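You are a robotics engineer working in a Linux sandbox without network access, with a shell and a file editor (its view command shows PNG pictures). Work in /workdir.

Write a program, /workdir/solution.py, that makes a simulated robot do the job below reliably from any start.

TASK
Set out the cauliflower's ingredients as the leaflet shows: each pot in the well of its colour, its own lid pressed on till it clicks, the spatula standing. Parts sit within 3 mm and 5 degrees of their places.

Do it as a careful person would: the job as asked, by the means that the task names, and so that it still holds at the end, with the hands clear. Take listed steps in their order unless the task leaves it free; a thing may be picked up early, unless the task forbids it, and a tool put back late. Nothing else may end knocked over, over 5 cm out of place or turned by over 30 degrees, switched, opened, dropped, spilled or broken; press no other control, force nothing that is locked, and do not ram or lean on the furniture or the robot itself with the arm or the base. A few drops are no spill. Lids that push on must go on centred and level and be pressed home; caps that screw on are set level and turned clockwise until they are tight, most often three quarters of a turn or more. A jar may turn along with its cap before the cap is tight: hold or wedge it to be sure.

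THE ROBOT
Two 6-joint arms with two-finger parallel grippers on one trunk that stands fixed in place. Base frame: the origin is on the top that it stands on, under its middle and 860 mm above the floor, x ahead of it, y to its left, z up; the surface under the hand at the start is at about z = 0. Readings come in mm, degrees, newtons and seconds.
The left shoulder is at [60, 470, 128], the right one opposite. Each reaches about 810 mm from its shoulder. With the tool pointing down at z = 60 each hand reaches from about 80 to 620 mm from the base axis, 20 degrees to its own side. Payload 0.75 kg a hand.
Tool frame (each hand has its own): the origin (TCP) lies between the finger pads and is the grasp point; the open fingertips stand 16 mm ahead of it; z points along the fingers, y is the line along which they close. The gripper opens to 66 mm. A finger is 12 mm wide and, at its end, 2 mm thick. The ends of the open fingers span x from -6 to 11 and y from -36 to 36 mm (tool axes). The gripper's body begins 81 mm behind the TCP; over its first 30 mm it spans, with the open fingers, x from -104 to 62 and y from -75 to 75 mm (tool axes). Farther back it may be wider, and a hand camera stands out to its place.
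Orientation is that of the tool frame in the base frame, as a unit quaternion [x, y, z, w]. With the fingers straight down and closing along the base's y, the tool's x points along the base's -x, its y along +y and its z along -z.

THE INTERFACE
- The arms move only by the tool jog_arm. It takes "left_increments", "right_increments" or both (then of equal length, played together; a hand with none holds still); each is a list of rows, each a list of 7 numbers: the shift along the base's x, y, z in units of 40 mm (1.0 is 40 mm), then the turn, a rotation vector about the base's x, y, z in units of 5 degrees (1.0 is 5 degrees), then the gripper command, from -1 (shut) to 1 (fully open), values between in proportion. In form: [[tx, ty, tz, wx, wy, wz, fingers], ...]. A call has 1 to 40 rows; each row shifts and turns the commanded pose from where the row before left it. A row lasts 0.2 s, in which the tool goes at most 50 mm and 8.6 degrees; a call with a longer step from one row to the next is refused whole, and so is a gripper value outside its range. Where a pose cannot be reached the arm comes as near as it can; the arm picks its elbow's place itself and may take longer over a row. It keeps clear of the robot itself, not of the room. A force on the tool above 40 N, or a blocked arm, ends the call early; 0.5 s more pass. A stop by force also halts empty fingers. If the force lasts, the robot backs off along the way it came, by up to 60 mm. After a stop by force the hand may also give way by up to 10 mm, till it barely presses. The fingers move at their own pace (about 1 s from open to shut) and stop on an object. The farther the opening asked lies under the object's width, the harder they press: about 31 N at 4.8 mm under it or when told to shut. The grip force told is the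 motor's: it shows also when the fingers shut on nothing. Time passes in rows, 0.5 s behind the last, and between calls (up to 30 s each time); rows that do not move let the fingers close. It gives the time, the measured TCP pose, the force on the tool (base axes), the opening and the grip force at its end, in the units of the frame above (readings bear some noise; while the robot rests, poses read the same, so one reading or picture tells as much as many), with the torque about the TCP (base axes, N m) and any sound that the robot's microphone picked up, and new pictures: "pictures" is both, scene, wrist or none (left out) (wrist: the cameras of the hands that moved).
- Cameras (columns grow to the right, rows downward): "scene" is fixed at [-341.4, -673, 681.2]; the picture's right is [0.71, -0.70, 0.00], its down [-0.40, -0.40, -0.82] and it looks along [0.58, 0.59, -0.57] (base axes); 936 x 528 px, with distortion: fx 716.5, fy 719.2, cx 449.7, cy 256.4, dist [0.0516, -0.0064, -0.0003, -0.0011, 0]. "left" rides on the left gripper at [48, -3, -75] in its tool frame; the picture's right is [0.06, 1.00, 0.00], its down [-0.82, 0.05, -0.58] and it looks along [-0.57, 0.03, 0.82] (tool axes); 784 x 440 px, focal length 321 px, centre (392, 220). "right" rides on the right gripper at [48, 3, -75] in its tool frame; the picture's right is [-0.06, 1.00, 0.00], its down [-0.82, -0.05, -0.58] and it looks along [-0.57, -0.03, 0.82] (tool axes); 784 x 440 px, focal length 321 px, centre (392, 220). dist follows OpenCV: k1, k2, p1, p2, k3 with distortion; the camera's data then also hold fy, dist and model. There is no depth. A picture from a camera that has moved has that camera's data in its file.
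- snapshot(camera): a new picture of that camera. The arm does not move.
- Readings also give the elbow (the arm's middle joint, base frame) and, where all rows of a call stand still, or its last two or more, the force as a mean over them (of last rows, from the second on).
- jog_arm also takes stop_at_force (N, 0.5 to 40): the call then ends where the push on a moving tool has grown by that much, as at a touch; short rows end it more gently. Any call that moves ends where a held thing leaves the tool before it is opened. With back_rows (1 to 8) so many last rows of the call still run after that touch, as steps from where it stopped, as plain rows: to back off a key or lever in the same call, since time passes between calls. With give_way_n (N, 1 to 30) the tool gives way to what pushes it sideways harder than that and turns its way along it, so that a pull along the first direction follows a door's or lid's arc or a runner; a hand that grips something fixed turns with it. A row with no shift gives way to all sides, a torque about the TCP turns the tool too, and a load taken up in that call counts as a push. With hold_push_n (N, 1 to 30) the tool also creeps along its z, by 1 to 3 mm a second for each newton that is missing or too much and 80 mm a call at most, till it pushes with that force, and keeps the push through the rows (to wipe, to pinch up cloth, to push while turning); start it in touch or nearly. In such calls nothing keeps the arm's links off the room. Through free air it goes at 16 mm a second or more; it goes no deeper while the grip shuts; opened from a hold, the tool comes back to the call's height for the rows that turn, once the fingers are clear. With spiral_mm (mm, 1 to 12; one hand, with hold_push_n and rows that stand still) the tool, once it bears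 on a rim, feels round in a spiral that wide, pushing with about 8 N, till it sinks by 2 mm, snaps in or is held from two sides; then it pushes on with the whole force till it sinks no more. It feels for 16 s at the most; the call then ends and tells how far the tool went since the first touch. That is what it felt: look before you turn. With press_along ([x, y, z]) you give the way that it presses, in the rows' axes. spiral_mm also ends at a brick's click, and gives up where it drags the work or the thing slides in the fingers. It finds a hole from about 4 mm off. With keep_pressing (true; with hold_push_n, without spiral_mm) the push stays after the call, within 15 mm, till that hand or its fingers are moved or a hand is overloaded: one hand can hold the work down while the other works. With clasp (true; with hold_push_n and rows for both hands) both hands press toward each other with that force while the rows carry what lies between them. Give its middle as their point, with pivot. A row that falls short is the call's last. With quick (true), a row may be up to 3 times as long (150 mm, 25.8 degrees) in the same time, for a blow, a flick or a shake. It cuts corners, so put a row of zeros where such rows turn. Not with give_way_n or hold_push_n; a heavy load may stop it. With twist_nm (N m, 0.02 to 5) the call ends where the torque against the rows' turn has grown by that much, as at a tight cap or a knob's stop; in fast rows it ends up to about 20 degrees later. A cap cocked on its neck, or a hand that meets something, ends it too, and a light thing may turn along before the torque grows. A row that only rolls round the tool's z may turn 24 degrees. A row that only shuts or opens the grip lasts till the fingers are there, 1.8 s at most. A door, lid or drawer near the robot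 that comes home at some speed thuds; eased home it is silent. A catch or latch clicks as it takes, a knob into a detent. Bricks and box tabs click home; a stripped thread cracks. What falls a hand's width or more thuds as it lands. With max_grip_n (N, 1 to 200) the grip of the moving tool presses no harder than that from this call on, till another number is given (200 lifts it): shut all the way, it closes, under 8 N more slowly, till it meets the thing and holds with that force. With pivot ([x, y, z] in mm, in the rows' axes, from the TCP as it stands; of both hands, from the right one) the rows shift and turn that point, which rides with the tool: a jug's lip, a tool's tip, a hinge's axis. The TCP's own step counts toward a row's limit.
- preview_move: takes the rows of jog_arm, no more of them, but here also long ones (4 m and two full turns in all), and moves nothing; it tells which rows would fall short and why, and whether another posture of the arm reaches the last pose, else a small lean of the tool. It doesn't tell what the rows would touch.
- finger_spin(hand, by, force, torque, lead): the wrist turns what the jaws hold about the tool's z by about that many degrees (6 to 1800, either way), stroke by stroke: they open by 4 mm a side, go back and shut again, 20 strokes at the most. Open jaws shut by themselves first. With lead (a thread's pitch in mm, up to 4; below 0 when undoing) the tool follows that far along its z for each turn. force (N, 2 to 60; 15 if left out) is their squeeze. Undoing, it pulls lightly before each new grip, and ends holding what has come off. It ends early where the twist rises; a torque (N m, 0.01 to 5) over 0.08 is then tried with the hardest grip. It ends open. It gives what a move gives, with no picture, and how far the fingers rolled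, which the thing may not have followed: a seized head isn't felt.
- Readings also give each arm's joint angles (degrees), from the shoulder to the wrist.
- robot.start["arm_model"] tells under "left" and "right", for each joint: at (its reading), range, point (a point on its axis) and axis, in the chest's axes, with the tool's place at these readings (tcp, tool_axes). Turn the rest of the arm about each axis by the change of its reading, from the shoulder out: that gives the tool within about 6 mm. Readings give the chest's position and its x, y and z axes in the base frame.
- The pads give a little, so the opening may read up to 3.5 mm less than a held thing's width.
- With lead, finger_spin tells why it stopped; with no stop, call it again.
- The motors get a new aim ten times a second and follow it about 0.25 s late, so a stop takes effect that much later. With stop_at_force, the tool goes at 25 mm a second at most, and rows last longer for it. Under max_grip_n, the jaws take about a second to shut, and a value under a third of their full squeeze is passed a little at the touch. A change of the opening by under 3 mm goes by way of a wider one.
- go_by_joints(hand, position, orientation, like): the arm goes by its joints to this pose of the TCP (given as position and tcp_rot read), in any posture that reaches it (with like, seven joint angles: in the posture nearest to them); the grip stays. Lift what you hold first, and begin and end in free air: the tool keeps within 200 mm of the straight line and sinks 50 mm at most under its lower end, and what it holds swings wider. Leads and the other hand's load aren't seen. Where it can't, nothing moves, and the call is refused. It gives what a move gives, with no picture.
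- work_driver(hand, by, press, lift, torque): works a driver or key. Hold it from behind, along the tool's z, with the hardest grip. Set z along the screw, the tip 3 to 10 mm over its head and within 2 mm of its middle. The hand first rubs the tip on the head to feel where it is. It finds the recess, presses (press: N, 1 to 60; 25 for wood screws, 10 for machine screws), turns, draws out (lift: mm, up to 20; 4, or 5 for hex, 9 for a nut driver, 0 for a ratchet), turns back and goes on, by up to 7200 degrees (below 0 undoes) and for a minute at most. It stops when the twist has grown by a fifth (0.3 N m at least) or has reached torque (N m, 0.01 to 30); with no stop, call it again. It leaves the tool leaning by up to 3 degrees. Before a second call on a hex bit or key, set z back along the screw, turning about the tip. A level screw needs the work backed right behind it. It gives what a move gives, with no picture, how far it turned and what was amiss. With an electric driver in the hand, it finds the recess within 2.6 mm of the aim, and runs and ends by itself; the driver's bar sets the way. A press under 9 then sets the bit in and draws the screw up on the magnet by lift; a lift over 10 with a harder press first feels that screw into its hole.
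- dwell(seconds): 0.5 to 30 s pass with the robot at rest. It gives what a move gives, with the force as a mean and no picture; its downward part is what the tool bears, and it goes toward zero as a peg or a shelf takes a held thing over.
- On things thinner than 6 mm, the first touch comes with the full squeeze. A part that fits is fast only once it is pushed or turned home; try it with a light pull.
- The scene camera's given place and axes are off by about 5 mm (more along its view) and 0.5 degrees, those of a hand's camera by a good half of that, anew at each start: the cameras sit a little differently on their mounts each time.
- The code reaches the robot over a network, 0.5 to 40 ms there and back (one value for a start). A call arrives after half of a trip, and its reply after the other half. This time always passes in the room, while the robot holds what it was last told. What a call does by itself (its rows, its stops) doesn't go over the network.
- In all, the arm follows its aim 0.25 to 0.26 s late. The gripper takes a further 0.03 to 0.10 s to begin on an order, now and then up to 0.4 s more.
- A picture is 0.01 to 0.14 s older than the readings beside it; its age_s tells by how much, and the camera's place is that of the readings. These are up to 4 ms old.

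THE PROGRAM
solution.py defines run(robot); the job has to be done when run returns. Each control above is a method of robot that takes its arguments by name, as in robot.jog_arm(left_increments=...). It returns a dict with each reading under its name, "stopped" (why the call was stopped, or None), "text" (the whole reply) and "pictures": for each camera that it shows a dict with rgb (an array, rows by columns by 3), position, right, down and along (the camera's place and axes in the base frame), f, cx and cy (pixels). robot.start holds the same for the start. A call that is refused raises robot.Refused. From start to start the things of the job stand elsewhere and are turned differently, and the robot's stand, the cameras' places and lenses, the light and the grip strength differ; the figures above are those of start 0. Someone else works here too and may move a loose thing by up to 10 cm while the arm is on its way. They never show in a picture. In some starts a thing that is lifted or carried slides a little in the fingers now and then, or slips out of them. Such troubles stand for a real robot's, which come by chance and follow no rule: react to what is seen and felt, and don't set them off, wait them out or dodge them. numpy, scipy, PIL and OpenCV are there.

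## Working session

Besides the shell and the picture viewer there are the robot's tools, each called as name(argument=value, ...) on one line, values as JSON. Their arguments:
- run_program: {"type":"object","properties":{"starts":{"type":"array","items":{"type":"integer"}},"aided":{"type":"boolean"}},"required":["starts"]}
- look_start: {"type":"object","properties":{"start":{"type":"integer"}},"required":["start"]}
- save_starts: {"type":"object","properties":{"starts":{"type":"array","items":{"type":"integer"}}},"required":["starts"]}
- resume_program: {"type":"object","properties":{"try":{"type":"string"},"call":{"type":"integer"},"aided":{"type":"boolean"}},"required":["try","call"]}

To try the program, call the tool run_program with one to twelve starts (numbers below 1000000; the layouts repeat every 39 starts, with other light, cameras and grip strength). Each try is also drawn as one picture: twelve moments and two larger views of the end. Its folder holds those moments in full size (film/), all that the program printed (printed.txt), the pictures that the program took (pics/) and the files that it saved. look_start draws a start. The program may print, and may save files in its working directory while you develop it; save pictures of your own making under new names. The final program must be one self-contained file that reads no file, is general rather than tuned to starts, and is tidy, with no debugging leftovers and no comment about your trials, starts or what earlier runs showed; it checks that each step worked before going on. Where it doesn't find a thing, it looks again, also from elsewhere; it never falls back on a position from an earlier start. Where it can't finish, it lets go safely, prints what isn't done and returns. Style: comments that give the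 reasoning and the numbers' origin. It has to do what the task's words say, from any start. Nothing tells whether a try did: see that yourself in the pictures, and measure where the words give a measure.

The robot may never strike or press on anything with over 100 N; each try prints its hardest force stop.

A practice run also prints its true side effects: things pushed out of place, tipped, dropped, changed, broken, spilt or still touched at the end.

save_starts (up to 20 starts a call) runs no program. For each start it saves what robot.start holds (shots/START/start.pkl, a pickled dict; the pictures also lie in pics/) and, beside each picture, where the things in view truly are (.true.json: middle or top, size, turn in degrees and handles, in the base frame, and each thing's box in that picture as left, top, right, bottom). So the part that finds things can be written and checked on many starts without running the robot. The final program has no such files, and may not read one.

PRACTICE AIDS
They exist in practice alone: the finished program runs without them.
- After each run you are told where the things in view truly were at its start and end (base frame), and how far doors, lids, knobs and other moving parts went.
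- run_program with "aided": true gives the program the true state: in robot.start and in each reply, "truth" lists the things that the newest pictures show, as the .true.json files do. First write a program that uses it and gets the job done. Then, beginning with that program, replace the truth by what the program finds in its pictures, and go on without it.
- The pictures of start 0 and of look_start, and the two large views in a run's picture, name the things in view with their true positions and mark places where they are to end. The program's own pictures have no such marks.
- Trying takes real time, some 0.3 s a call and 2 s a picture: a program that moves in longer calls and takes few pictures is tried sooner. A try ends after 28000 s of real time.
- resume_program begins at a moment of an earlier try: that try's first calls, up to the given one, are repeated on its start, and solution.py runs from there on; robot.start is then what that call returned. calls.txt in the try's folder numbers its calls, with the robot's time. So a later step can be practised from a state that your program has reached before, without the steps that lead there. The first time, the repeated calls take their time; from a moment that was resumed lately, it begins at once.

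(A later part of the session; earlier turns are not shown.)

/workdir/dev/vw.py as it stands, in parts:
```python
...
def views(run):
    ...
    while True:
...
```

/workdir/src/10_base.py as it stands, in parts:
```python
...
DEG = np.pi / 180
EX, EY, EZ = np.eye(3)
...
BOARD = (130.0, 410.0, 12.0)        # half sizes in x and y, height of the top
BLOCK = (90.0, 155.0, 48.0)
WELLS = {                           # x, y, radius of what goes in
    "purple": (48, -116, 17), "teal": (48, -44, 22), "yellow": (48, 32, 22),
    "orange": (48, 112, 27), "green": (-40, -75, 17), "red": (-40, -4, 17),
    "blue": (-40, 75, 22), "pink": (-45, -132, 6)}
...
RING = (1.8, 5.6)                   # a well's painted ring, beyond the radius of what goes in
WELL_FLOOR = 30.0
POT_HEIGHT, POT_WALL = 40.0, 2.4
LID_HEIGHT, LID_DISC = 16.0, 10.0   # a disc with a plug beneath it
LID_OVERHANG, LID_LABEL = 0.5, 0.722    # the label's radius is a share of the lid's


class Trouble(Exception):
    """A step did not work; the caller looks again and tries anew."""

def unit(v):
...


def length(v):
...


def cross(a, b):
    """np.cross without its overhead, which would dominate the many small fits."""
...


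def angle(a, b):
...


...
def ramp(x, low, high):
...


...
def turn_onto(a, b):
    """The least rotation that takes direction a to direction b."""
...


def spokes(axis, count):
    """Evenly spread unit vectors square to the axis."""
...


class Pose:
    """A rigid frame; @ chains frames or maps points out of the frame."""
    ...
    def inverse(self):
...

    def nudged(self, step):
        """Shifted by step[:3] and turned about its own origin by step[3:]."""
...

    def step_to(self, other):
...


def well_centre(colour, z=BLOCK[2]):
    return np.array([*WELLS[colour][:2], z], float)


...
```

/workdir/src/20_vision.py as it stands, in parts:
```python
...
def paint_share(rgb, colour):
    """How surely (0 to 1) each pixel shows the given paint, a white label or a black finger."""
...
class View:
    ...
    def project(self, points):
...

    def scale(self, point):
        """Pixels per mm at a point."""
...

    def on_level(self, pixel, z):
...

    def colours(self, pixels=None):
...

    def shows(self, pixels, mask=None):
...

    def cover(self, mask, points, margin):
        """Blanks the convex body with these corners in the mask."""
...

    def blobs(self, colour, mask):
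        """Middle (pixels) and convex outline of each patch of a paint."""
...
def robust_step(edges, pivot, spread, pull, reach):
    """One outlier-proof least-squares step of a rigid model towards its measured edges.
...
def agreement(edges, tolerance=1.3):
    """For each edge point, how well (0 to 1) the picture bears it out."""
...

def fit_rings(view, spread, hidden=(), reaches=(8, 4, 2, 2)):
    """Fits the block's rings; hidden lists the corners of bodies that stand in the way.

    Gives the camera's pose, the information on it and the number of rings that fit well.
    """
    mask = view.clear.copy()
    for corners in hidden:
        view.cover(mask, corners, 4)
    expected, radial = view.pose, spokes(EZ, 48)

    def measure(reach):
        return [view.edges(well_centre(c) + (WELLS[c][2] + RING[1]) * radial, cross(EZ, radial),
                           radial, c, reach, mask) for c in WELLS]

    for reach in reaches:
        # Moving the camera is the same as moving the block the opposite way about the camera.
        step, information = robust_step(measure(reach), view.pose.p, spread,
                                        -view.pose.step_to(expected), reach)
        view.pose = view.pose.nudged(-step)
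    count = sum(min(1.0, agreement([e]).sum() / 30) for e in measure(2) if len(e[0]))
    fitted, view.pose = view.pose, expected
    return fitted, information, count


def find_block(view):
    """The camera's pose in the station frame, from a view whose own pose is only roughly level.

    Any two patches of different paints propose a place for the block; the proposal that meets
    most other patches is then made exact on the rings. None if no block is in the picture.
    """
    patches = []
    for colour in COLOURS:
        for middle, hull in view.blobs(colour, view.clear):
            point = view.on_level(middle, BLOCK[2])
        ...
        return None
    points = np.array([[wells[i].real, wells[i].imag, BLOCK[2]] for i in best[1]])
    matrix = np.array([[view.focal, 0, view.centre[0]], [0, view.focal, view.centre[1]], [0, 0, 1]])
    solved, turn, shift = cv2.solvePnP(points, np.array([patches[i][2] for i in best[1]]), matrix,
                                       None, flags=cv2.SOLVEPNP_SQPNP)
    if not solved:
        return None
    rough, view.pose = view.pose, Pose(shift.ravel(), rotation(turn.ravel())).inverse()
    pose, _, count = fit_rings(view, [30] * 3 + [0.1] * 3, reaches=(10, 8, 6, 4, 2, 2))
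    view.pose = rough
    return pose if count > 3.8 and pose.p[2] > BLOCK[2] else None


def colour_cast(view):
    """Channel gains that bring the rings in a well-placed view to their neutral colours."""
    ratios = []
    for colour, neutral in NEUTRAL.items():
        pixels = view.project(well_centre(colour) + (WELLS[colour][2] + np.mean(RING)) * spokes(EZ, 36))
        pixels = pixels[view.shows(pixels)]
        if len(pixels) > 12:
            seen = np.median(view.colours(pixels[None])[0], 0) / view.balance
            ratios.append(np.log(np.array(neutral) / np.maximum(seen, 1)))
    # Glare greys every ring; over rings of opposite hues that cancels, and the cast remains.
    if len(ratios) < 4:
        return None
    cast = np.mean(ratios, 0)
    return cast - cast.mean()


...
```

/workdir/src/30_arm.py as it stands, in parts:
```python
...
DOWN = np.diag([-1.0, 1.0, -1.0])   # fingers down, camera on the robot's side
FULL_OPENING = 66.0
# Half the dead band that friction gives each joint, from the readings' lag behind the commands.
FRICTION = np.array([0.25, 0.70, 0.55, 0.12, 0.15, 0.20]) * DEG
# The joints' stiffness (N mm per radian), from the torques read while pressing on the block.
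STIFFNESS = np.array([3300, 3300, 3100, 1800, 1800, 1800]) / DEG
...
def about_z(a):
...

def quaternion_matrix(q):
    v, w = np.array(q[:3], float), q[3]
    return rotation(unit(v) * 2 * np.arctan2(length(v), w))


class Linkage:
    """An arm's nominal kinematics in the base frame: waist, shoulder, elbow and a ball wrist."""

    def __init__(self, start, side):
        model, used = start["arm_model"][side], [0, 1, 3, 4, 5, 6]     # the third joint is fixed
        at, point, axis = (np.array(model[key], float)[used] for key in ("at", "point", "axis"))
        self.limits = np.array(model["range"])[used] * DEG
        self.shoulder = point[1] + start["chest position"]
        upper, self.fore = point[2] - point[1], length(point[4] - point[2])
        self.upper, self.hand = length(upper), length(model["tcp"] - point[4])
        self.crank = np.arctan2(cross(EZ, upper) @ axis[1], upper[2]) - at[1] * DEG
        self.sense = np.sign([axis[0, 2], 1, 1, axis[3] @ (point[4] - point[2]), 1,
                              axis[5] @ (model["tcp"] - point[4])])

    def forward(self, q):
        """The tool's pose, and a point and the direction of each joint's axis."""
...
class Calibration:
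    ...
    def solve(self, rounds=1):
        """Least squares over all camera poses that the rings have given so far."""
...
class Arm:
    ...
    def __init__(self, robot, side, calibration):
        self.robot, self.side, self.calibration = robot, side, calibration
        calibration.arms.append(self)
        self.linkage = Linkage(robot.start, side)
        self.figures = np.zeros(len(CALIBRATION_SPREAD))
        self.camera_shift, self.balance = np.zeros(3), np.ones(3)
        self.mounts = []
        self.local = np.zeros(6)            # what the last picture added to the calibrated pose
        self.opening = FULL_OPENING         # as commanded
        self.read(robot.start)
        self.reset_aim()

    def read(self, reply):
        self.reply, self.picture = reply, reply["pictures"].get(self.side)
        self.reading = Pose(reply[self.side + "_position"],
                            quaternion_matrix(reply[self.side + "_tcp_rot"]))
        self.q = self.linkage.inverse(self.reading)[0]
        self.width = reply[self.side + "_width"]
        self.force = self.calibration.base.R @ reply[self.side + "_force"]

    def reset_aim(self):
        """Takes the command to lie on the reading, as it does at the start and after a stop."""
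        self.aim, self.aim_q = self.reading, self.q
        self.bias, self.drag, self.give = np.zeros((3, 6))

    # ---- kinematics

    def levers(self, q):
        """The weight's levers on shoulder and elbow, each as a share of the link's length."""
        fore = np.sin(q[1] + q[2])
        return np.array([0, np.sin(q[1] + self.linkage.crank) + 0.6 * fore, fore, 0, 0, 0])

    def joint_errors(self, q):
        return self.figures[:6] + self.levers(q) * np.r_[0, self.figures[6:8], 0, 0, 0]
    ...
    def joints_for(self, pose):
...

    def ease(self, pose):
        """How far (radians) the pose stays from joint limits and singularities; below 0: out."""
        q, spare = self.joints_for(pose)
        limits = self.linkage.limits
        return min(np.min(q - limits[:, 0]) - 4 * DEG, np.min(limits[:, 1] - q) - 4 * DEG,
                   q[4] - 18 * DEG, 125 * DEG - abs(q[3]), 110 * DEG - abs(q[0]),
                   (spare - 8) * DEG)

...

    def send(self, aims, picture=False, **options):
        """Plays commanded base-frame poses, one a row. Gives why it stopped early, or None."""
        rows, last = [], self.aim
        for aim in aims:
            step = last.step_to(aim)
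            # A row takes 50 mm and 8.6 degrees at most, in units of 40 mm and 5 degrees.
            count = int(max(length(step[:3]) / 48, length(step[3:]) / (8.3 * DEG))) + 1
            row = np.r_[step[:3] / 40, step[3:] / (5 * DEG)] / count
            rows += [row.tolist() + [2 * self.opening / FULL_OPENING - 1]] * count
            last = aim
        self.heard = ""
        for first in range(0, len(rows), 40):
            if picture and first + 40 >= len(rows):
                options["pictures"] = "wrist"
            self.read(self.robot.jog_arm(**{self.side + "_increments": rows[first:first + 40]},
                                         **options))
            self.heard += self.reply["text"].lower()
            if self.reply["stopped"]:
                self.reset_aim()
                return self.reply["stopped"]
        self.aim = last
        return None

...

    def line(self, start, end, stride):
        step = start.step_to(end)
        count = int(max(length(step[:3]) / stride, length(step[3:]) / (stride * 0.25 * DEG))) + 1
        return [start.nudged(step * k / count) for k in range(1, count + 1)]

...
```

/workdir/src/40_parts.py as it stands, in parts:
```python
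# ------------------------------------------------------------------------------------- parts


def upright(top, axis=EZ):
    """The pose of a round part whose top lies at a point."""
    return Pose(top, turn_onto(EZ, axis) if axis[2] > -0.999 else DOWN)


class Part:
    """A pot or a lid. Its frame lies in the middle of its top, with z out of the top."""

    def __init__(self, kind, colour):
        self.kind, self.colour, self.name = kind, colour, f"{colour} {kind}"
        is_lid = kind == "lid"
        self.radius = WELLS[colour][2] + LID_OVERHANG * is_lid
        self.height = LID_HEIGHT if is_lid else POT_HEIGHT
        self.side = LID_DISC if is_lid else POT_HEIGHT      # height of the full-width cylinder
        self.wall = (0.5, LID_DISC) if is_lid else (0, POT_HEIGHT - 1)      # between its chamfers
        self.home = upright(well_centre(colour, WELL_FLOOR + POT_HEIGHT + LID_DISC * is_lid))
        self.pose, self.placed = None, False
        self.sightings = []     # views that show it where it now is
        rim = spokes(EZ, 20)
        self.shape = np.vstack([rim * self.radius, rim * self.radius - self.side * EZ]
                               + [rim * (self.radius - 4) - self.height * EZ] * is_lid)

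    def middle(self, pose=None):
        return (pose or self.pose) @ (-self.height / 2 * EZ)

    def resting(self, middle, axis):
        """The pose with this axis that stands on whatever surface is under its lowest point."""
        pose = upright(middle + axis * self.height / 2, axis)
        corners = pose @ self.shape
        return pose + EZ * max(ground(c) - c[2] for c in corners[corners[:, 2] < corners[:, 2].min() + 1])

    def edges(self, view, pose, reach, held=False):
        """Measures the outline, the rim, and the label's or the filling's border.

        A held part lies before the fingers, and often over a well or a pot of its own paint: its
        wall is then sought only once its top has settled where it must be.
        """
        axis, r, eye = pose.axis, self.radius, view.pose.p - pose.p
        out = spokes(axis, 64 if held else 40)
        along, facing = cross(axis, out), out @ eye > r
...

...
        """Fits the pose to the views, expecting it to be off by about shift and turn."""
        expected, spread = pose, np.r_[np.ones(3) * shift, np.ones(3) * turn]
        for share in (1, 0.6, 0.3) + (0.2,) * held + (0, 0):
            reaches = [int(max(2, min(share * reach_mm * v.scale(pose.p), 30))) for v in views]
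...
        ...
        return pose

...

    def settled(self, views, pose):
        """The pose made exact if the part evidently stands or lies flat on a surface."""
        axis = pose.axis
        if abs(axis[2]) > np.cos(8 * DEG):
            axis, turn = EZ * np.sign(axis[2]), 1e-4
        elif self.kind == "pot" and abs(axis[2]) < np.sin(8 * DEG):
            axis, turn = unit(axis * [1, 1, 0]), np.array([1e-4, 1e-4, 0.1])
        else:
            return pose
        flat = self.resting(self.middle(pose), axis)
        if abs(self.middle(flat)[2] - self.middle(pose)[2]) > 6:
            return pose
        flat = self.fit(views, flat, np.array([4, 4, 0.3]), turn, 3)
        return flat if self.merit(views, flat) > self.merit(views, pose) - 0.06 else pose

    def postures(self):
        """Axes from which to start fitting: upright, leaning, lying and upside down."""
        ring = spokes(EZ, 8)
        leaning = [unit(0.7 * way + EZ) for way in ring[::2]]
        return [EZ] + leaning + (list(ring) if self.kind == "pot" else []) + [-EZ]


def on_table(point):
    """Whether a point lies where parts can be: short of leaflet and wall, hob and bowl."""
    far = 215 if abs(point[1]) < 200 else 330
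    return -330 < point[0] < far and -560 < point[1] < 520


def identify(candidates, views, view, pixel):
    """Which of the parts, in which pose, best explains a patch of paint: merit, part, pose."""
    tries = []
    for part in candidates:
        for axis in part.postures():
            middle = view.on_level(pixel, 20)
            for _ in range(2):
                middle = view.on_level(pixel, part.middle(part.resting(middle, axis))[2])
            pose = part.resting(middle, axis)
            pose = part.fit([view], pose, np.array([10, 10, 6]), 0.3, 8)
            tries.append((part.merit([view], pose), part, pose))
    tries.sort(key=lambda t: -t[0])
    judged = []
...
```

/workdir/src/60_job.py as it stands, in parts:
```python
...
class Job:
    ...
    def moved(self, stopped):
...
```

```bash
cd /workdir
cat > dev/ed.py <<'EOF'
def sub(f,a,b):
    f='/workdir/src/'+f; s=open(f).read(); assert a in s,(f,a); open(f,'w').write(s.replace(a,b))
def between(f,a,b,new):
    f='/workdir/src/'+f; s=open(f).read(); i=s.index(a); j=s.index(b,i) if b else len(s); open(f,'w').write(s[:i]+new+s[j:])
EOF
cd dev && python3 - <<'EOF'
from ed import *
sub('10_base.py','WELL_FLOOR = 30.0','WELL_FLOOR, WELL_PLAY = 32.0, 0.8')
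sub('10_base.py',"# the label's radius is a share of the lid's\n","""# the label's radius is a share of the lid's
SPATULA_LENGTH, HANDLE_RADIUS = 125.0, 6.0
BLADE, BLADE_ROUNDING = np.array([26.0, 8.0, 41.0]), 3.2
HOLDER = (85.0, -370.0, 14.0, 34.0)     # the spatula's stand on the board: x, y, radius, top
""")
between('10_base.py','def well_centre',None,'''class Block:
    """The block with its wells. It lies loose on the board, so its pose is kept up to date."""

    def __init__(self):
        self.pose = Pose()

    def well(self, colour, z=BLOCK[2]):
        return self.pose @ [*WELLS[colour][:2], z]

    def ring(self, colour, beyond=RING[1], count=48):
        return self.well(colour) + (WELLS[colour][2] + beyond) * spokes(EZ, count)

    def ground(self, points):
        """Heights of the surface under points: block, board or table."""
        on_block = np.all(abs(self.pose.inverse() @ points)[..., :2] < BLOCK[:2], -1)
        on_board = np.all(abs(points[..., :2]) < BOARD[:2], -1)
        return np.maximum(on_block * BLOCK[2], on_board * BOARD[2])
''')
between('20_vision.py','def fit_rings','def find_block','''def fit_rings(view, block, spread, hidden=(), reaches=(8, 4, 2, 2)):
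    """Fits the block's rings; hidden lists the corners of bodies that stand in the way.

    Gives the camera's pose, the information on it, how many rings fit well, and how many should.
    """
    mask = view.clear.copy()
    for corners in hidden:
        view.cover(mask, corners, 4)
    expected, radial = view.pose, spokes(EZ, 48)

    def measure(reach):
        return [view.edges(block.ring(c), cross(EZ, radial), radial, c, reach, mask) for c in WELLS]

    for reach in reaches:
        # Moving the camera is the same as moving the block the opposite way about the camera.
        step, information = robust_step(measure(reach), view.pose.p, spread,
                                        -view.pose.step_to(expected), reach)
        view.pose = view.pose.nudged(-step)
    edges = measure(2)
    count = sum(min(1.0, agreement([e]).sum() / 30) for e in edges)
    fitted, view.pose = view.pose, expected
    return fitted, information, count, sum(min(1.0, len(e[0]) / 36) for e in edges)


''')
sub('20_vision.py','pose, _, count = fit_rings(view, [30] * 3 + [0.1] * 3, reaches=(10, 8, 6, 4, 2, 2))','pose, _, count, _ = fit_rings(view, Block(), [30] * 3 + [0.1] * 3, reaches=(10, 8, 6, 4, 2, 2))')
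sub('20_vision.py',"The camera's pose in the station frame, from a view","The camera's pose in the block's frame, from a view")
sub('20_vision.py','def colour_cast(view):','def colour_cast(view, block):')
sub('20_vision.py','view.project(well_centre(colour) + (WELLS[colour][2] + np.mean(RING)) * spokes(EZ, 36))','view.project(block.ring(colour, np.mean(RING), 36))')

between('30_arm.py','    def read(self, reply):','    # ---- kinematics','''    def read(self, reply):
        self.reply, self.picture = reply, reply["pictures"].get(self.side)
        # The joints are read to a tenth of a degree and the position to 0.2 mm; together they
        # give the joints best. The orientation's reading sticks in small moves and is left out.
        q = np.array(reply[self.side + "_joint angles"])[JOINTS] * DEG
        tool, points, axes = self.linkage.forward(q)
        J = cross(axes, tool.p - points)
        self.q = q + J @ np.linalg.solve(J.T @ J + (0.2 / (0.04 * DEG)) ** 2 * np.eye(3),
                                         reply[self.side + "_position"] - tool.p)
        self.reading = self.linkage.forward(self.q)[0]
        self.width = reply[self.side + "_width"]

    def reset_aim(self):
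        """Takes the command to lie on the reading, as it does at the start and after a stop."""
        self.aim, self.driven = self.reading, self.q
        self.bias, self.drag = np.zeros((2, 6))

''')
between('30_arm.py','def quaternion_matrix','class Linkage','')
sub('30_arm.py','FULL_OPENING = 66.0\n','FULL_OPENING = 66.0\nJOINTS = [0, 1, 3, 4, 5, 6]         # of the seven that are read, the third is fixed\n')
sub('30_arm.py','''        model, used = start["arm_model"][side], [0, 1, 3, 4, 5, 6]     # the third joint is fixed
''','''        model = start["arm_model"][side]
''')
sub('30_arm.py','[used]','[JOINTS]')
sub('30_arm.py','FRICTION = np.array([0.25, 0.70, 0.55, 0.12, 0.15, 0.20]) * DEG','FRICTION = np.array([0.28, 0.62, 0.48, 0.08, 0.10, 0.15]) * DEG')
sub('30_arm.py','        self.mounts = []\n','        self.mounts, self.sounds, self.band = [], [], FRICTION\n')
between('30_arm.py','    def send(self','    def line(self','''    def send(self, aims, picture=False):
        """Plays commanded base-frame poses, one a row. A stop on the way is a Trouble."""
        rows, last = [], self.aim
        fingers = 2 * min(self.opening, FULL_OPENING) / FULL_OPENING - 1
        for aim in aims:
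            step = last.step_to(aim)
            # A row takes 50 mm and 8.6 degrees at most, in units of 40 mm and 5 degrees.
            count = int(max(length(step[:3]) / 48, length(step[3:]) / (8.3 * DEG))) + 1
            rows += [(np.r_[step[:3] / 40, step[3:] / (5 * DEG)] / count).tolist() + [fingers]] * count
            last = aim
        for first in range(0, len(rows), 40):
            options = {"pictures": "wrist"} if picture and first + 40 >= len(rows) else {}
            self.read(self.robot.jog_arm(**{self.side + "_increments": rows[first:first + 40]},
                                         **options))
            self.sounds += [line for line in self.reply["text"].lower().splitlines()
                            if line.startswith("heard")]
            if self.reply["stopped"]:
                self.reset_aim()
                raise Trouble(f"the {self.side} arm was stopped: {self.reply['stopped']}")
        self.aim = last

    def heard(self, *words):
        return any(word in line for word in words for line in self.sounds)

    def follow(self, path, rest=1, free=True, picture=False, push=0.0):
        """Takes the tool through true poses, one a row, and lets it rest for some rows.

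        Each joint is commanded ahead by its friction, in the direction in which it last moved.
        After a move through free air, what still misses is learnt for the next one. A downward
        push (N, one for all rows or one each) is the joints' give under that force, commanded
        ahead: just aiming deeper would also shove sideways and tilt the hand.
        """
        aims, before = [], self.q
        for pose, force in zip(path, push + np.zeros(len(path))):
            q = self.joints_for(pose.nudged(-self.local))[0]
            tool, points, axes = self.linkage.forward(q)
            q = q - force * cross(axes, tool.p - points)[:, 2] / STIFFNESS
            moves = abs(q - self.driven) > 0.04 * DEG
            self.drag = np.where(moves, np.sign(q - self.driven), self.drag)
            self.driven = np.where(moves, q, self.driven)
            aims.append(self.linkage.forward(q + self.band * self.drag + self.bias)[0])
        self.send(aims + aims[-1:] * rest, picture)
        keep_move(self, q, before, free, rest, len(path))  #dbg
        if free:
            miss = np.clip(q - self.q, -2.5 * DEG, 2.5 * DEG)
            # A short move changes no load, so it can only have misjudged this side of the band.
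            if np.max(abs(q - before)) < 5 * DEG:
                band = np.clip(self.band + miss * self.drag / 2, 0.5 * FRICTION, 1.5 * FRICTION)
                miss, self.band = miss - (band - self.band) * self.drag, band
            self.bias, self.driven = self.bias + miss, self.q

    def relax(self, picture=False):
        """Takes the command back to where the tool is, so that it pushes on nothing."""
        self.drag, self.driven = np.zeros(6), self.q
        self.send([self.linkage.forward(self.q + self.bias)[0]] * 2, picture)

    def set_fingers(self, opening):
        self.opening = opening
        self.send([self.aim] * 3)

''')
sub('30_arm.py','''    def ease(self, pose):''','''    def forearm(self, pose):
        """Points along the forearm when the tool is at a pose."""
        _, points, _ = self.linkage.forward(self.joints_for(pose)[0])
        return self.calibration.base @ np.linspace(points[2], points[3], 7)

    def ease(self, pose):''')

s=open('/workdir/src/40_parts.py').read()
edges=s[s.index('    def edges(self, view, pose, reach, held=False):'):s.index('    def fit(self, views')]
open('/workdir/src/40_parts.py','w').write('''

# ------------------------------------------------------------------------------------- parts


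def upright(top, axis=EZ):
    """The pose of a round part whose top lies at a point."""
    return Pose(top, turn_onto(EZ, axis) if axis[2] > -0.999 else DOWN)


class Part:
    """Something to be put in place. Its frame lies in the middle of its top, z out of the top."""

    def __init__(self, block, kind, colour, radius, height):
        self.block, self.kind, self.colour, self.name = block, kind, colour, f"{colour} {kind}"
        self.radius, self.height = radius, height
        self.pose, self.last_seen = None, None
        self.placed = False
        self.handled = False    # it has been in a hand, so it may be anywhere, in any posture
        self.sightings = []     # views that show it where it now is

    def middle(self, pose=None):
        return (pose or self.pose) @ (-self.height / 2 * EZ)

    def lose(self):
        self.last_seen = self.pose or self.last_seen
        self.pose, self.placed, self.sightings = None, False, []

    def gaps(self, pose):
        """How far each point of the shape is above the surface beneath it."""
        corners = pose @ self.shape
        return corners[:, 2] - self.block.ground(corners)

    def resting(self, middle, axis):
        """The pose with this axis that stands on whatever surface is under its lowest point."""
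        pose = self.posed(middle + axis * self.height / 2, axis)
        heights = (pose @ self.shape)[:, 2]
        return pose + -EZ * self.gaps(pose)[heights < heights.min() + 1].min()

    def fit(self, views, pose, shift, turn, reach_mm, held=False):
        """Fits the pose to the views, expecting it to be off by about shift and turn."""
        expected, spread = pose, np.r_[np.ones(3) * shift, np.ones(3) * turn]
        for share in (1, 0.6, 0.3) + (0.2,) * held + (0, 0):
            reaches = [int(max(2, min(share * reach_mm * v.scale(pose.p), 30))) for v in views]
            edges = [self.edges(v, pose, reach, held) for v, reach in zip(views, reaches)]
            pose = pose.nudged(robust_step(edges, pose.p, spread, pose.step_to(expected),
                                           max(reaches))[0])
        return pose

    def merit(self, views, pose, held=False):
        """The share of the part's looks that the views bear out; little if little is in view."""
        found, faces = [], []
        for view in views:
            tolerance = max(1.0, 0.45 * view.scale(pose.p))
            found.append(agreement([self.edges(view, pose, int(2 + tolerance), held)], tolerance))
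            faces.append(self.face_agreement(view, pose))
        found, faces = np.concatenate(found), [f for f in faces if f is not None]
        return found.sum() / max(len(found) + 4, 55) * (0.4 + 0.6 * np.mean(faces or [0.8]))

    def oddness(self, pose):
        """How unlikely (0 to about 0.3) it is that the part has come to rest in this pose."""
        gaps, corners = self.gaps(pose), pose @ self.shape
        if self.handled and np.all(self.block.ground(corners) == BLOCK[2]):
            return 0.3 * (gaps.min() < WELL_FLOOR - BLOCK[2] - 4)   # wells and pots hold it anyhow
        tilt = np.arccos(min(abs(pose.axis[2]), 1))
        # To lean, it needs an edge under it or beside it.
        wider = corners + 6 * unit((corners - corners.mean(0)) * [1, 1, 0])
        unpropped = 8 * DEG < tilt < 82 * DEG and np.ptp(self.block.ground(wider)) == 0
        return (0.2 * ramp(abs(gaps.min()), 3, 9) + 0.15 * unpropped
                + (0.03 if self.handled else 0.15) * (pose.axis[2] < -0.5))

    def in_sight(self, view, pose=None):
        """The share of the part that lies in the view's clear area."""
        return view.shows(view.project((pose or self.pose) @ self.shape)).mean()

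    def miss(self, pose):
        """How far a pose is from the part's place: at its middle, and in angle."""
        return length(self.middle(pose) - self.middle(self.home)), angle(pose.axis, EZ)


class Round(Part):
    """A pot or a lid."""

    def __init__(self, block, kind, colour):
        is_lid = kind == "lid"
        super().__init__(block, kind, colour, WELLS[colour][2] + LID_OVERHANG * is_lid,
                         LID_HEIGHT if is_lid else POT_HEIGHT)
        self.side = LID_DISC if is_lid else POT_HEIGHT      # height of the full-width cylinder
        self.wall = (0.5, LID_DISC) if is_lid else (0, POT_HEIGHT - 1)      # between its chamfers
        self.entry = LID_HEIGHT - LID_DISC if is_lid else BLOCK[2] - WELL_FLOOR
        self.patch = (self.radius, self.height / 2)     # size and depth of its painted part
        rim = spokes(EZ, 20)
        self.shape = np.vstack([rim * self.radius, rim * self.radius - self.side * EZ]
                               + [rim * (self.radius - 3.5) - self.height * EZ] * is_lid)

    posed = staticmethod(upright)

    @property
    def home(self):
        return upright(self.block.well(self.colour, WELL_FLOOR + POT_HEIGHT + LID_DISC * (self.kind == "lid")))

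    def matched(self, pose, like):
        """The pose, turned about its own axis as nearly as the part allows to be like another."""
        return Pose(pose.p, turn_onto(like.axis, pose.axis) @ like.R)

    def turns(self, pose, count):
        """Rotations that are as good as the pose's; those with a level y come first."""
        level = cross(EZ, pose.axis)
        first = unit(level) if length(level) > 0.05 else EY
        first = unit(first - (first @ pose.axis) * pose.axis)
        frame = np.column_stack([cross(first, pose.axis), first, pose.axis])
        return [frame @ about_z(k * 2 * np.pi / count) for k in range(count)]

'''+edges+'''    def settled(self, views, pose):
        """The pose made exact if the part evidently stands or lies flat on a surface."""
        axis = pose.axis
        if abs(axis[2]) > np.cos(8 * DEG):
            axis, turn = EZ * np.sign(axis[2]), 1e-4
        elif abs(axis[2]) < np.sin(8 * DEG):
            axis, turn = unit(axis * [1, 1, 0]), np.array([1e-4, 1e-4, 0.1])
        else:
            return pose
        flat = self.resting(self.middle(pose), axis)
        if abs(self.middle(flat)[2] - self.middle(pose)[2]) > 6:
            return pose
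        flat = self.fit(views, flat, np.array([4, 4, 0.3]), turn, 3)
        return flat if self.merit(views, flat) > self.merit(views, pose) - 0.06 else pose

    def guesses(self, view, pixel):
        """Poses from which to start fitting: upright, leaning, lying and upside down."""
        ring = spokes(EZ, 8)
        lying = list(ring) if self.kind == "pot" or self.handled else []
        for axis in [EZ] + [unit(0.7 * way + EZ) for way in ring[::2]] + lying + [-EZ] * self.handled:
            middle = view.on_level(pixel, 20)
            for _ in range(2):
                middle = view.on_level(pixel, self.middle(self.resting(middle, axis))[2])
            yield self.resting(middle, axis)
        if self.handled and length(view.project(self.middle(self.home)) - pixel) < 30 * view.scale(self.home.p):
            yield self.home
            yield self.home + self.entry * EZ


class Spatula(Part):
    """A rounded blade on a round handle. Its x runs across the blade, its y through it."""

    def __init__(self, block):
        super().__init__(block, "spatula", "pink", BLADE[0] / 2, SPATULA_LENGTH)
        self.entry, self.patch = BLOCK[2] - WELL_FLOOR, (14, BLADE[2] / 2)
        signs = np.array([(x, y, z) for x in (-1, 1) for y in (-1, 1) for z in (-1, 1)])
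        self.core = signs * (BLADE / 2 - BLADE_ROUNDING) - BLADE[2] / 2 * EZ
        self.shape = np.vstack([signs * BLADE / 2 - BLADE[2] / 2 * EZ] + [
            HANDLE_RADIUS * spokes(EZ, 8) - depth * EZ for depth in np.linspace(BLADE[2], self.height, 4)])

    @property
    def home(self):
        """As in the leaflet, the blade stands along the rows."""
        return Pose(self.block.well("pink", WELL_FLOOR + self.height), self.block.pose.R @ about_z(np.pi / 2))

    def posed(self, top, axis):
        across = unit(cross(EZ, axis)) if axis[2] < 0.99 else EY
        return Pose(top, np.column_stack([across, cross(axis, across), axis]))

    def matched(self, pose, like):
        return Pose(pose.p, max(self.turns(pose), key=lambda R: np.trace(R.T @ like.R)))

    def turns(self, pose, count=2):
        return [pose.R, pose.R @ about_z(np.pi)]

    def miss(self, pose):
        return super().miss(pose)[0], length(pose.step_to(self.matched(self.home, pose))[3:])

    def gaps(self, pose):
        foot = pose @ (-self.height * EZ)
        in_hole = length((foot - self.block.well("pink"))[:2]) < 8
        return super().gaps(pose) + in_hole * self.entry

    def oddness(self, pose):
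        return 0.2 * ramp(abs(self.gaps(pose).min()), 4, 12)

    def edges(self, view, pose, reach, held=False):
        """Measures the blade's outline and, once that has settled, the handle's."""
        corners, sets = pose @ self.core, []
        outline = corners[cv2.convexHull(view.project(corners).astype(np.float32), returnPoints=False).ravel()]
        for a, b in zip(outline, np.roll(outline, -1, 0)):
            count = max(1, int(length(b - a) / 2))
            out = unit(cross(b - a, a - view.pose.p))
            out = out * np.sign(out @ (a - corners.mean(0)))
            sets += [(a + (k + 0.5) / count * (b - a) + BLADE_ROUNDING * out, unit(b - a), out, 0)
                     for k in range(count)]
        if reach <= 8:
            eye = view.pose.p - pose.p
            flank = unit(cross(pose.axis, eye))
            sets += [(pose.p - depth * pose.axis + HANDLE_RADIUS * side, pose.axis, side, 1)
                     for depth in np.arange(BLADE[2] + 14, self.height - self.entry, 5) for side in (flank, -flank)]
        points, tangents, outward, wooden = map(np.array, zip(*sets))
        # The fingers lie on the blade itself, so they hide it even when it is held.
        return view.edges(points, tangents, outward, self.colour, reach, view.clear, 0, wooden)

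    def face_agreement(self, view, pose):
        pixels = view.project(pose @ np.array([(x, 0, -z) for x in (-8, 0, 8) for z in (8, 20, 32)]))
        pixels = pixels[view.shows(pixels)]
        return paint_share(view.colours(pixels[None]), self.colour).mean() if len(pixels) else None

    def settled(self, views, pose):
        return self.fit(views, pose, 2, 0.05, 2)

    def guesses(self, view, pixel):
        """Standing in the holder or in the block, turned any way, or lying."""
        for floor in (BOARD[2], WELL_FLOOR):
            top = view.on_level(pixel, floor + self.height - BLADE[2] / 2) + BLADE[2] / 2 * EZ
            for turn in np.arange(4) * np.pi / 4:
                yield Pose(top, about_z(turn))
        for axis in list(spokes(EZ, 12)) * self.handled:
            blade = view.on_level(pixel, self.block.ground(view.on_level(pixel, 20)) + HANDLE_RADIUS)
            yield self.posed(blade + BLADE[2] / 2 * axis, axis)


def on_table(point):
    """Whether a point lies where parts can be: short of leaflet and wall, hob and bowl."""
    far = 215 if abs(point[1]) < 200 else 330
    return -330 < point[0] < far and -560 < point[1] < 520


def identify(candidates, views, view, pixel):
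    """Which of the parts, in which pose, best explains a patch of paint: merit, part, pose."""
    tries = []
    for part in candidates:
        for pose in part.guesses(view, pixel):
            pose = part.fit([view], pose, np.array([10, 10, 6]), 0.3, 8)
            tries.append((part.merit([view], pose) - 0.5 * part.oddness(pose), part, pose))
    tries.sort(key=lambda t: -t[0])
    judged = []
    for first, part, pose in tries[:5]:
        if first > 0.6 * tries[0][0]:
            seen = [v for v in views if v is view or part.in_sight(v, pose) > 0.7]
            pose = part.settled(seen, part.fit(seen, pose, 6, 0.2, 6))
            judged.append((part.merit(seen, pose) - part.oddness(pose), part, pose))
    return max(judged, key=lambda t: t[0], default=(0, None, None))


def detect(parts, colour, views):
    """Seeks the loose parts of a colour in the views. Gives {part: (merit, pose)}."""
    own = [p for p in parts if p.colour == colour]
    loose = [p for p in own if not p.placed]
    size, patches = loose[0].patch[0], []
    for view in views:
        mask = view.clear.copy()
        # A well and a pot in it have the same paint; only what was handled can have got there.
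        if not any(p.handled for p in loose):
            view.cover(mask, loose[0].block.ring(colour), 2)
            for part in own:
                if part.placed:
                    view.cover(mask, part.pose @ part.shape, 3)
        for pixel, hull in view.blobs(colour, mask):
            points = [view.on_level(pixel, z) for z in ((10, 125) if colour == "pink" else (25, 25))]
            share = np.sqrt(cv2.contourArea(hull) / np.pi) / size / [view.scale(p) for p in points]
            if any(map(on_table, points)) and share[0] > 0.55 and share[1] < 2.2:
                rim = hull[:, 0] + 4 * unit(hull[:, 0] - pixel)
                patches.append((view.shows(rim, mask).mean() ** 4 * min(share[1], 1) ** 2
                                * np.sqrt(view.scale(points[0])), view, pixel))
    found = {}
    for _, view, pixel in sorted(patches, key=lambda p: -p[0])[:10]:
        if any(merit > 0.6 and length(view.project(pose @ (-part.patch[1] * EZ)) - pixel)
               < part.radius * view.scale(pose.p) for part, (merit, pose) in found.items()):
            continue
        merit, part, pose = identify(loose, views, view, pixel)
        if merit > max(0.4, found.get(part, (0,))[0]):
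            found[part] = (merit, pose)
    if len(found) == 2:
        worse, better = sorted(found, key=lambda p: found[p][0])
        if length(worse.middle(found[worse][1]) - better.middle(found[better][1])) < worse.radius:
            del found[worse]
    return found
''')
EOF
```

```text
(no output)
```

```bash
cd /workdir && ls -la . src dev && wc -l src/*.py dev/*.py && cat build.sh && cat src/10_base.py
```

```text
.:
total 124
drwxr-xr-x  9 agent agent  4096 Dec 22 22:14 .
drwxr-xr-x 22 root  root   4096 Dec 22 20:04 ..
drwxr-xr-x  2 agent agent  4096 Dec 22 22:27 __pycache__
-rwxr-xr-x  1 agent agent   274 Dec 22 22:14 build.sh
drwxr-xr-x  2 agent agent  4096 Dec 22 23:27 dev
drwxr-xr-x  2 agent agent  4096 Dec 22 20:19 pics
drwxr-xr-x 16 agent agent  4096 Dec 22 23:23 runs
drwxr-xr-x 42 agent agent  4096 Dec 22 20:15 shots
-rw-r--r--  1 agent agent 76204 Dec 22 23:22 solution.py
drwxr-xr-x  2 agent agent  4096 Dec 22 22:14 src
drwxr-xr-x  3 agent agent  4096 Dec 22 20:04 start0
-rw-r--r--  1 agent agent   865 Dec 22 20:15 tab.py

dev:
total 295896
drwxr-xr-x 2 agent agent      4096 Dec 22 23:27 .
drwxr-xr-x 9 agent agent      4096 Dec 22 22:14 ..
-rw-r--r-- 1 agent agent       664 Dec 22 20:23 a1.py
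-rw-r--r-- 1 agent agent      1163 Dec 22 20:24 a2.py
-rw-r--r-- 1 agent agent       883 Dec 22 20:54 a3.py
-rw-r--r-- 1 agent agent      4560 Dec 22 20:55 a4.py
-rw-r--r-- 1 agent agent      1644 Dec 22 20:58 a5.py
-rw-r--r-- 1 agent agent      2604 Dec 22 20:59 a6.py
-rw-r--r-- 1 agent agent      1667 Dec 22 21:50 a7.py
-rw-r--r-- 1 agent agent      3222 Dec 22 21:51 a8.py
-rw-r--r-- 1 agent agent      1831 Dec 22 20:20 base0.py
-rw-r--r-- 1 agent agent 148612371 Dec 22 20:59 cal.pkl
-rw-r--r-- 1 agent agent      1884 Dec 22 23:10 dbg.py
-rw-r--r-- 1 agent agent      1195 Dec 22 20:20 e1.py
-rw-r--r-- 1 agent agent      1495 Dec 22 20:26 e2.py
-rw-r--r-- 1 agent agent      1121 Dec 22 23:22 e3.py
-rw-r--r-- 1 agent agent       263 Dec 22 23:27 ed.py
-rw-r--r-- 1 agent agent       597 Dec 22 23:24 jumps.py
-rw-r--r-- 1 agent agent      1291 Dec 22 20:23 kin.py
-rw-r--r-- 1 agent agent      1761 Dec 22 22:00 t1.py
-rw-r--r-- 1 agent agent       522 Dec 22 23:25 t10.py
-rw-r--r-- 1 agent agent      2216 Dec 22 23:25 t11.py
-rw-r--r-- 1 agent agent      2788 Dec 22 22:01 t2.py
-rw-r--r-- 1 agent agent      1624 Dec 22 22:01 t3.py
-rw-r--r-- 1 agent agent       809 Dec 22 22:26 t4.py
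-rw-r--r-- 1 agent agent       802 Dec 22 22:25 t5.py
-rw-r--r-- 1 agent agent       998 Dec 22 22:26 t6.py
-rw-r--r-- 1 agent agent       711 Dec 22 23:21 t7.py
-rw-r--r-- 1 agent agent       794 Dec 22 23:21 t8.py
-rw-r--r-- 1 agent agent      1101 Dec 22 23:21 t9.py
-rw-r--r-- 1 agent agent       689 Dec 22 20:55 util.py
-rw-r--r-- 1 agent agent 154238978 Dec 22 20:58 views.pkl
-rw-r--r-- 1 agent agent      2026 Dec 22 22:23 vw.py

src:
total 108
drwxr-xr-x 2 agent agent  4096 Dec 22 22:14 .
drwxr-xr-x 9 agent agent  4096 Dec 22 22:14 ..
-rw-r--r-- 1 agent agent  4498 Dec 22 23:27 10_base.py
-rw-r--r-- 1 agent agent 12643 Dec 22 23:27 20_vision.py
-rw-r--r-- 1 agent agent 15617 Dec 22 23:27 30_arm.py
-rw-r--r-- 1 agent agent 17346 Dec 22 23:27 40_parts.py
-rw-r--r-- 1 agent agent 12305 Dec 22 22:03 50_plan.py
-rw-r--r-- 1 agent agent 20252 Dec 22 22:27 60_job.py
-rw-r--r-- 1 agent agent   967 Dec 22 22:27 90_run.py
   130 src/10_base.py
   241 src/20_vision.py
   309 src/30_arm.py
   333 src/40_parts.py
   239 src/50_plan.py
   395 src/60_job.py
    23 src/90_run.py
    13 dev/a1.py
    16 dev/a2.py
    19 dev/a3.py
    77 dev/a4.py
    25 dev/a5.py
    41 dev/a6.py
    30 dev/a7.py
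    53 dev/a8.py
    33 dev/base0.py
    32 dev/dbg.py
    25 dev/e1.py
    31 dev/e2.py
    20 dev/e3.py
     4 dev/ed.py
    11 dev/jumps.py
    26 dev/kin.py
    27 dev/t1.py
    10 dev/t10.py
    29 dev/t11.py
    39 dev/t2.py
    25 dev/t3.py
    14 dev/t4.py
    13 dev/t5.py
    16 dev/t6.py
    14 dev/t7.py
    14 dev/t8.py
    16 dev/t9.py
    10 dev/util.py
    40 dev/vw.py
  2393 total
#!/bin/bash
# build.sh: development build; build.sh final: strips the lines marked #dbg
cd /workdir
if [ "$1" = final ]; then cat src/*.py | grep -v '#dbg$' > solution.py; else cat src/*.py dev/dbg.py > solution.py; fi
python3 -m py_compile solution.py && wc -l solution.py
"""Sets out the ingredient block: seven pots into their wells, their lids on, the spatula in.

The arms are soft and read their pose some degrees wrong, while a pot has 0.8 mm of room in its
well. So each hand first calibrates itself on the block's coloured rings, and every pick and
placement is then measured with the hand's camera and corrected before anything is touched.

Units are mm and radians. Positions are in the station frame unless noted: its origin lies on the
table under the block's middle, x points to the leaflet and y along the rows, to the orange well.
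"""
import cv2
import numpy as np

cv2.setNumThreads(1)

DEG = np.pi / 180
EX, EY, EZ = np.eye(3)

# The kit, measured in calibrated hand-camera pictures.
BOARD = (130.0, 410.0, 12.0)        # half sizes in x and y, height of the top
BLOCK = (90.0, 155.0, 48.0)
WELLS = {                           # x, y, radius of what goes in
    "purple": (48, -116, 17), "teal": (48, -44, 22), "yellow": (48, 32, 22),
    "orange": (48, 112, 27), "green": (-40, -75, 17), "red": (-40, -4, 17),
    "blue": (-40, 75, 22), "pink": (-45, -132, 6)}
COLOURS = [c for c in WELLS if c != "pink"]     # the leaflet's order: back row, then front row
RING = (1.8, 5.6)                   # a well's painted ring, beyond the radius of what goes in
WELL_FLOOR, WELL_PLAY = 32.0, 0.8
POT_HEIGHT, POT_WALL = 40.0, 2.4
LID_HEIGHT, LID_DISC = 16.0, 10.0   # a disc with a plug beneath it
LID_OVERHANG, LID_LABEL = 0.5, 0.722    # the label's radius is a share of the lid's
SPATULA_LENGTH, HANDLE_RADIUS = 125.0, 6.0
BLADE, BLADE_ROUNDING = np.array([26.0, 8.0, 41.0]), 3.2
HOLDER = (85.0, -370.0, 14.0, 34.0)     # the spatula's stand on the board: x, y, radius, top


class Trouble(Exception):
    """A step did not work; the caller looks again and tries anew."""


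def unit(v):
    return v / (np.linalg.norm(v, axis=-1, keepdims=True) + 1e-12)


def length(v):
    return float(np.linalg.norm(v))


def cross(a, b):
    """np.cross without its overhead, which would dominate the many small fits."""
    return a[..., [1, 2, 0]] * b[..., [2, 0, 1]] - a[..., [2, 0, 1]] * b[..., [1, 2, 0]]


def angle(a, b):
    return float(np.arccos(np.clip(unit(a) @ unit(b), -1, 1)))


def wrap(a):
    return (a + np.pi) % (2 * np.pi) - np.pi


def ramp(x, low, high):
    return np.clip((x - low) / (high - low), 0, 1)


def rotation(v):
    return cv2.Rodrigues(np.asarray(v, float))[0]


def rotvec(R):
    return cv2.Rodrigues(np.ascontiguousarray(R))[0].ravel()


def turn_onto(a, b):
    """The least rotation that takes direction a to direction b."""
    return rotation(unit(cross(a, b)) * angle(a, b))


def spokes(axis, count):
    """Evenly spread unit vectors square to the axis."""
    first = unit(cross(axis, EX if abs(axis[0]) < 0.8 else EY))
    a = np.arange(count)[:, None] * 2 * np.pi / count
    return np.cos(a) * first + np.sin(a) * cross(axis, first)


class Pose:
    """A rigid frame; @ chains frames or maps points out of the frame."""

    def __init__(self, p=(0, 0, 0), R=np.eye(3)):
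        self.p, self.R = np.asarray(p, float), R

    def __matmul__(self, other):
        if isinstance(other, Pose):
            return Pose(self.p + self.R @ other.p, self.R @ other.R)
        return np.asarray(other, float) @ self.R.T + self.p

    def __add__(self, shift):
        return Pose(self.p + shift, self.R)

    @property
    def axis(self):
        return self.R[:, 2]

    def inverse(self):
        return Pose(-self.R.T @ self.p, self.R.T)

    def nudged(self, step):
        """Shifted by step[:3] and turned about its own origin by step[3:]."""
        return Pose(self.p + step[:3], rotation(step[3:]) @ self.R)

    def step_to(self, other):
        return np.r_[other.p - self.p, rotvec(other.R @ self.R.T)]


class Block:
    """The block with its wells. It lies loose on the board, so its pose is kept up to date."""

    def __init__(self):
        self.pose = Pose()

    def well(self, colour, z=BLOCK[2]):
        return self.pose @ [*WELLS[colour][:2], z]

    def ring(self, colour, beyond=RING[1], count=48):
        return self.well(colour) + (WELLS[colour][2] + beyond) * spokes(EZ, count)

    def ground(self, points):
        """Heights of the surface under points: block, board or table."""
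        on_block = np.all(abs(self.pose.inverse() @ points)[..., :2] < BLOCK[:2], -1)
        on_board = np.all(abs(points[..., :2]) < BOARD[:2], -1)
        return np.maximum(on_block * BLOCK[2], on_board * BOARD[2])
```

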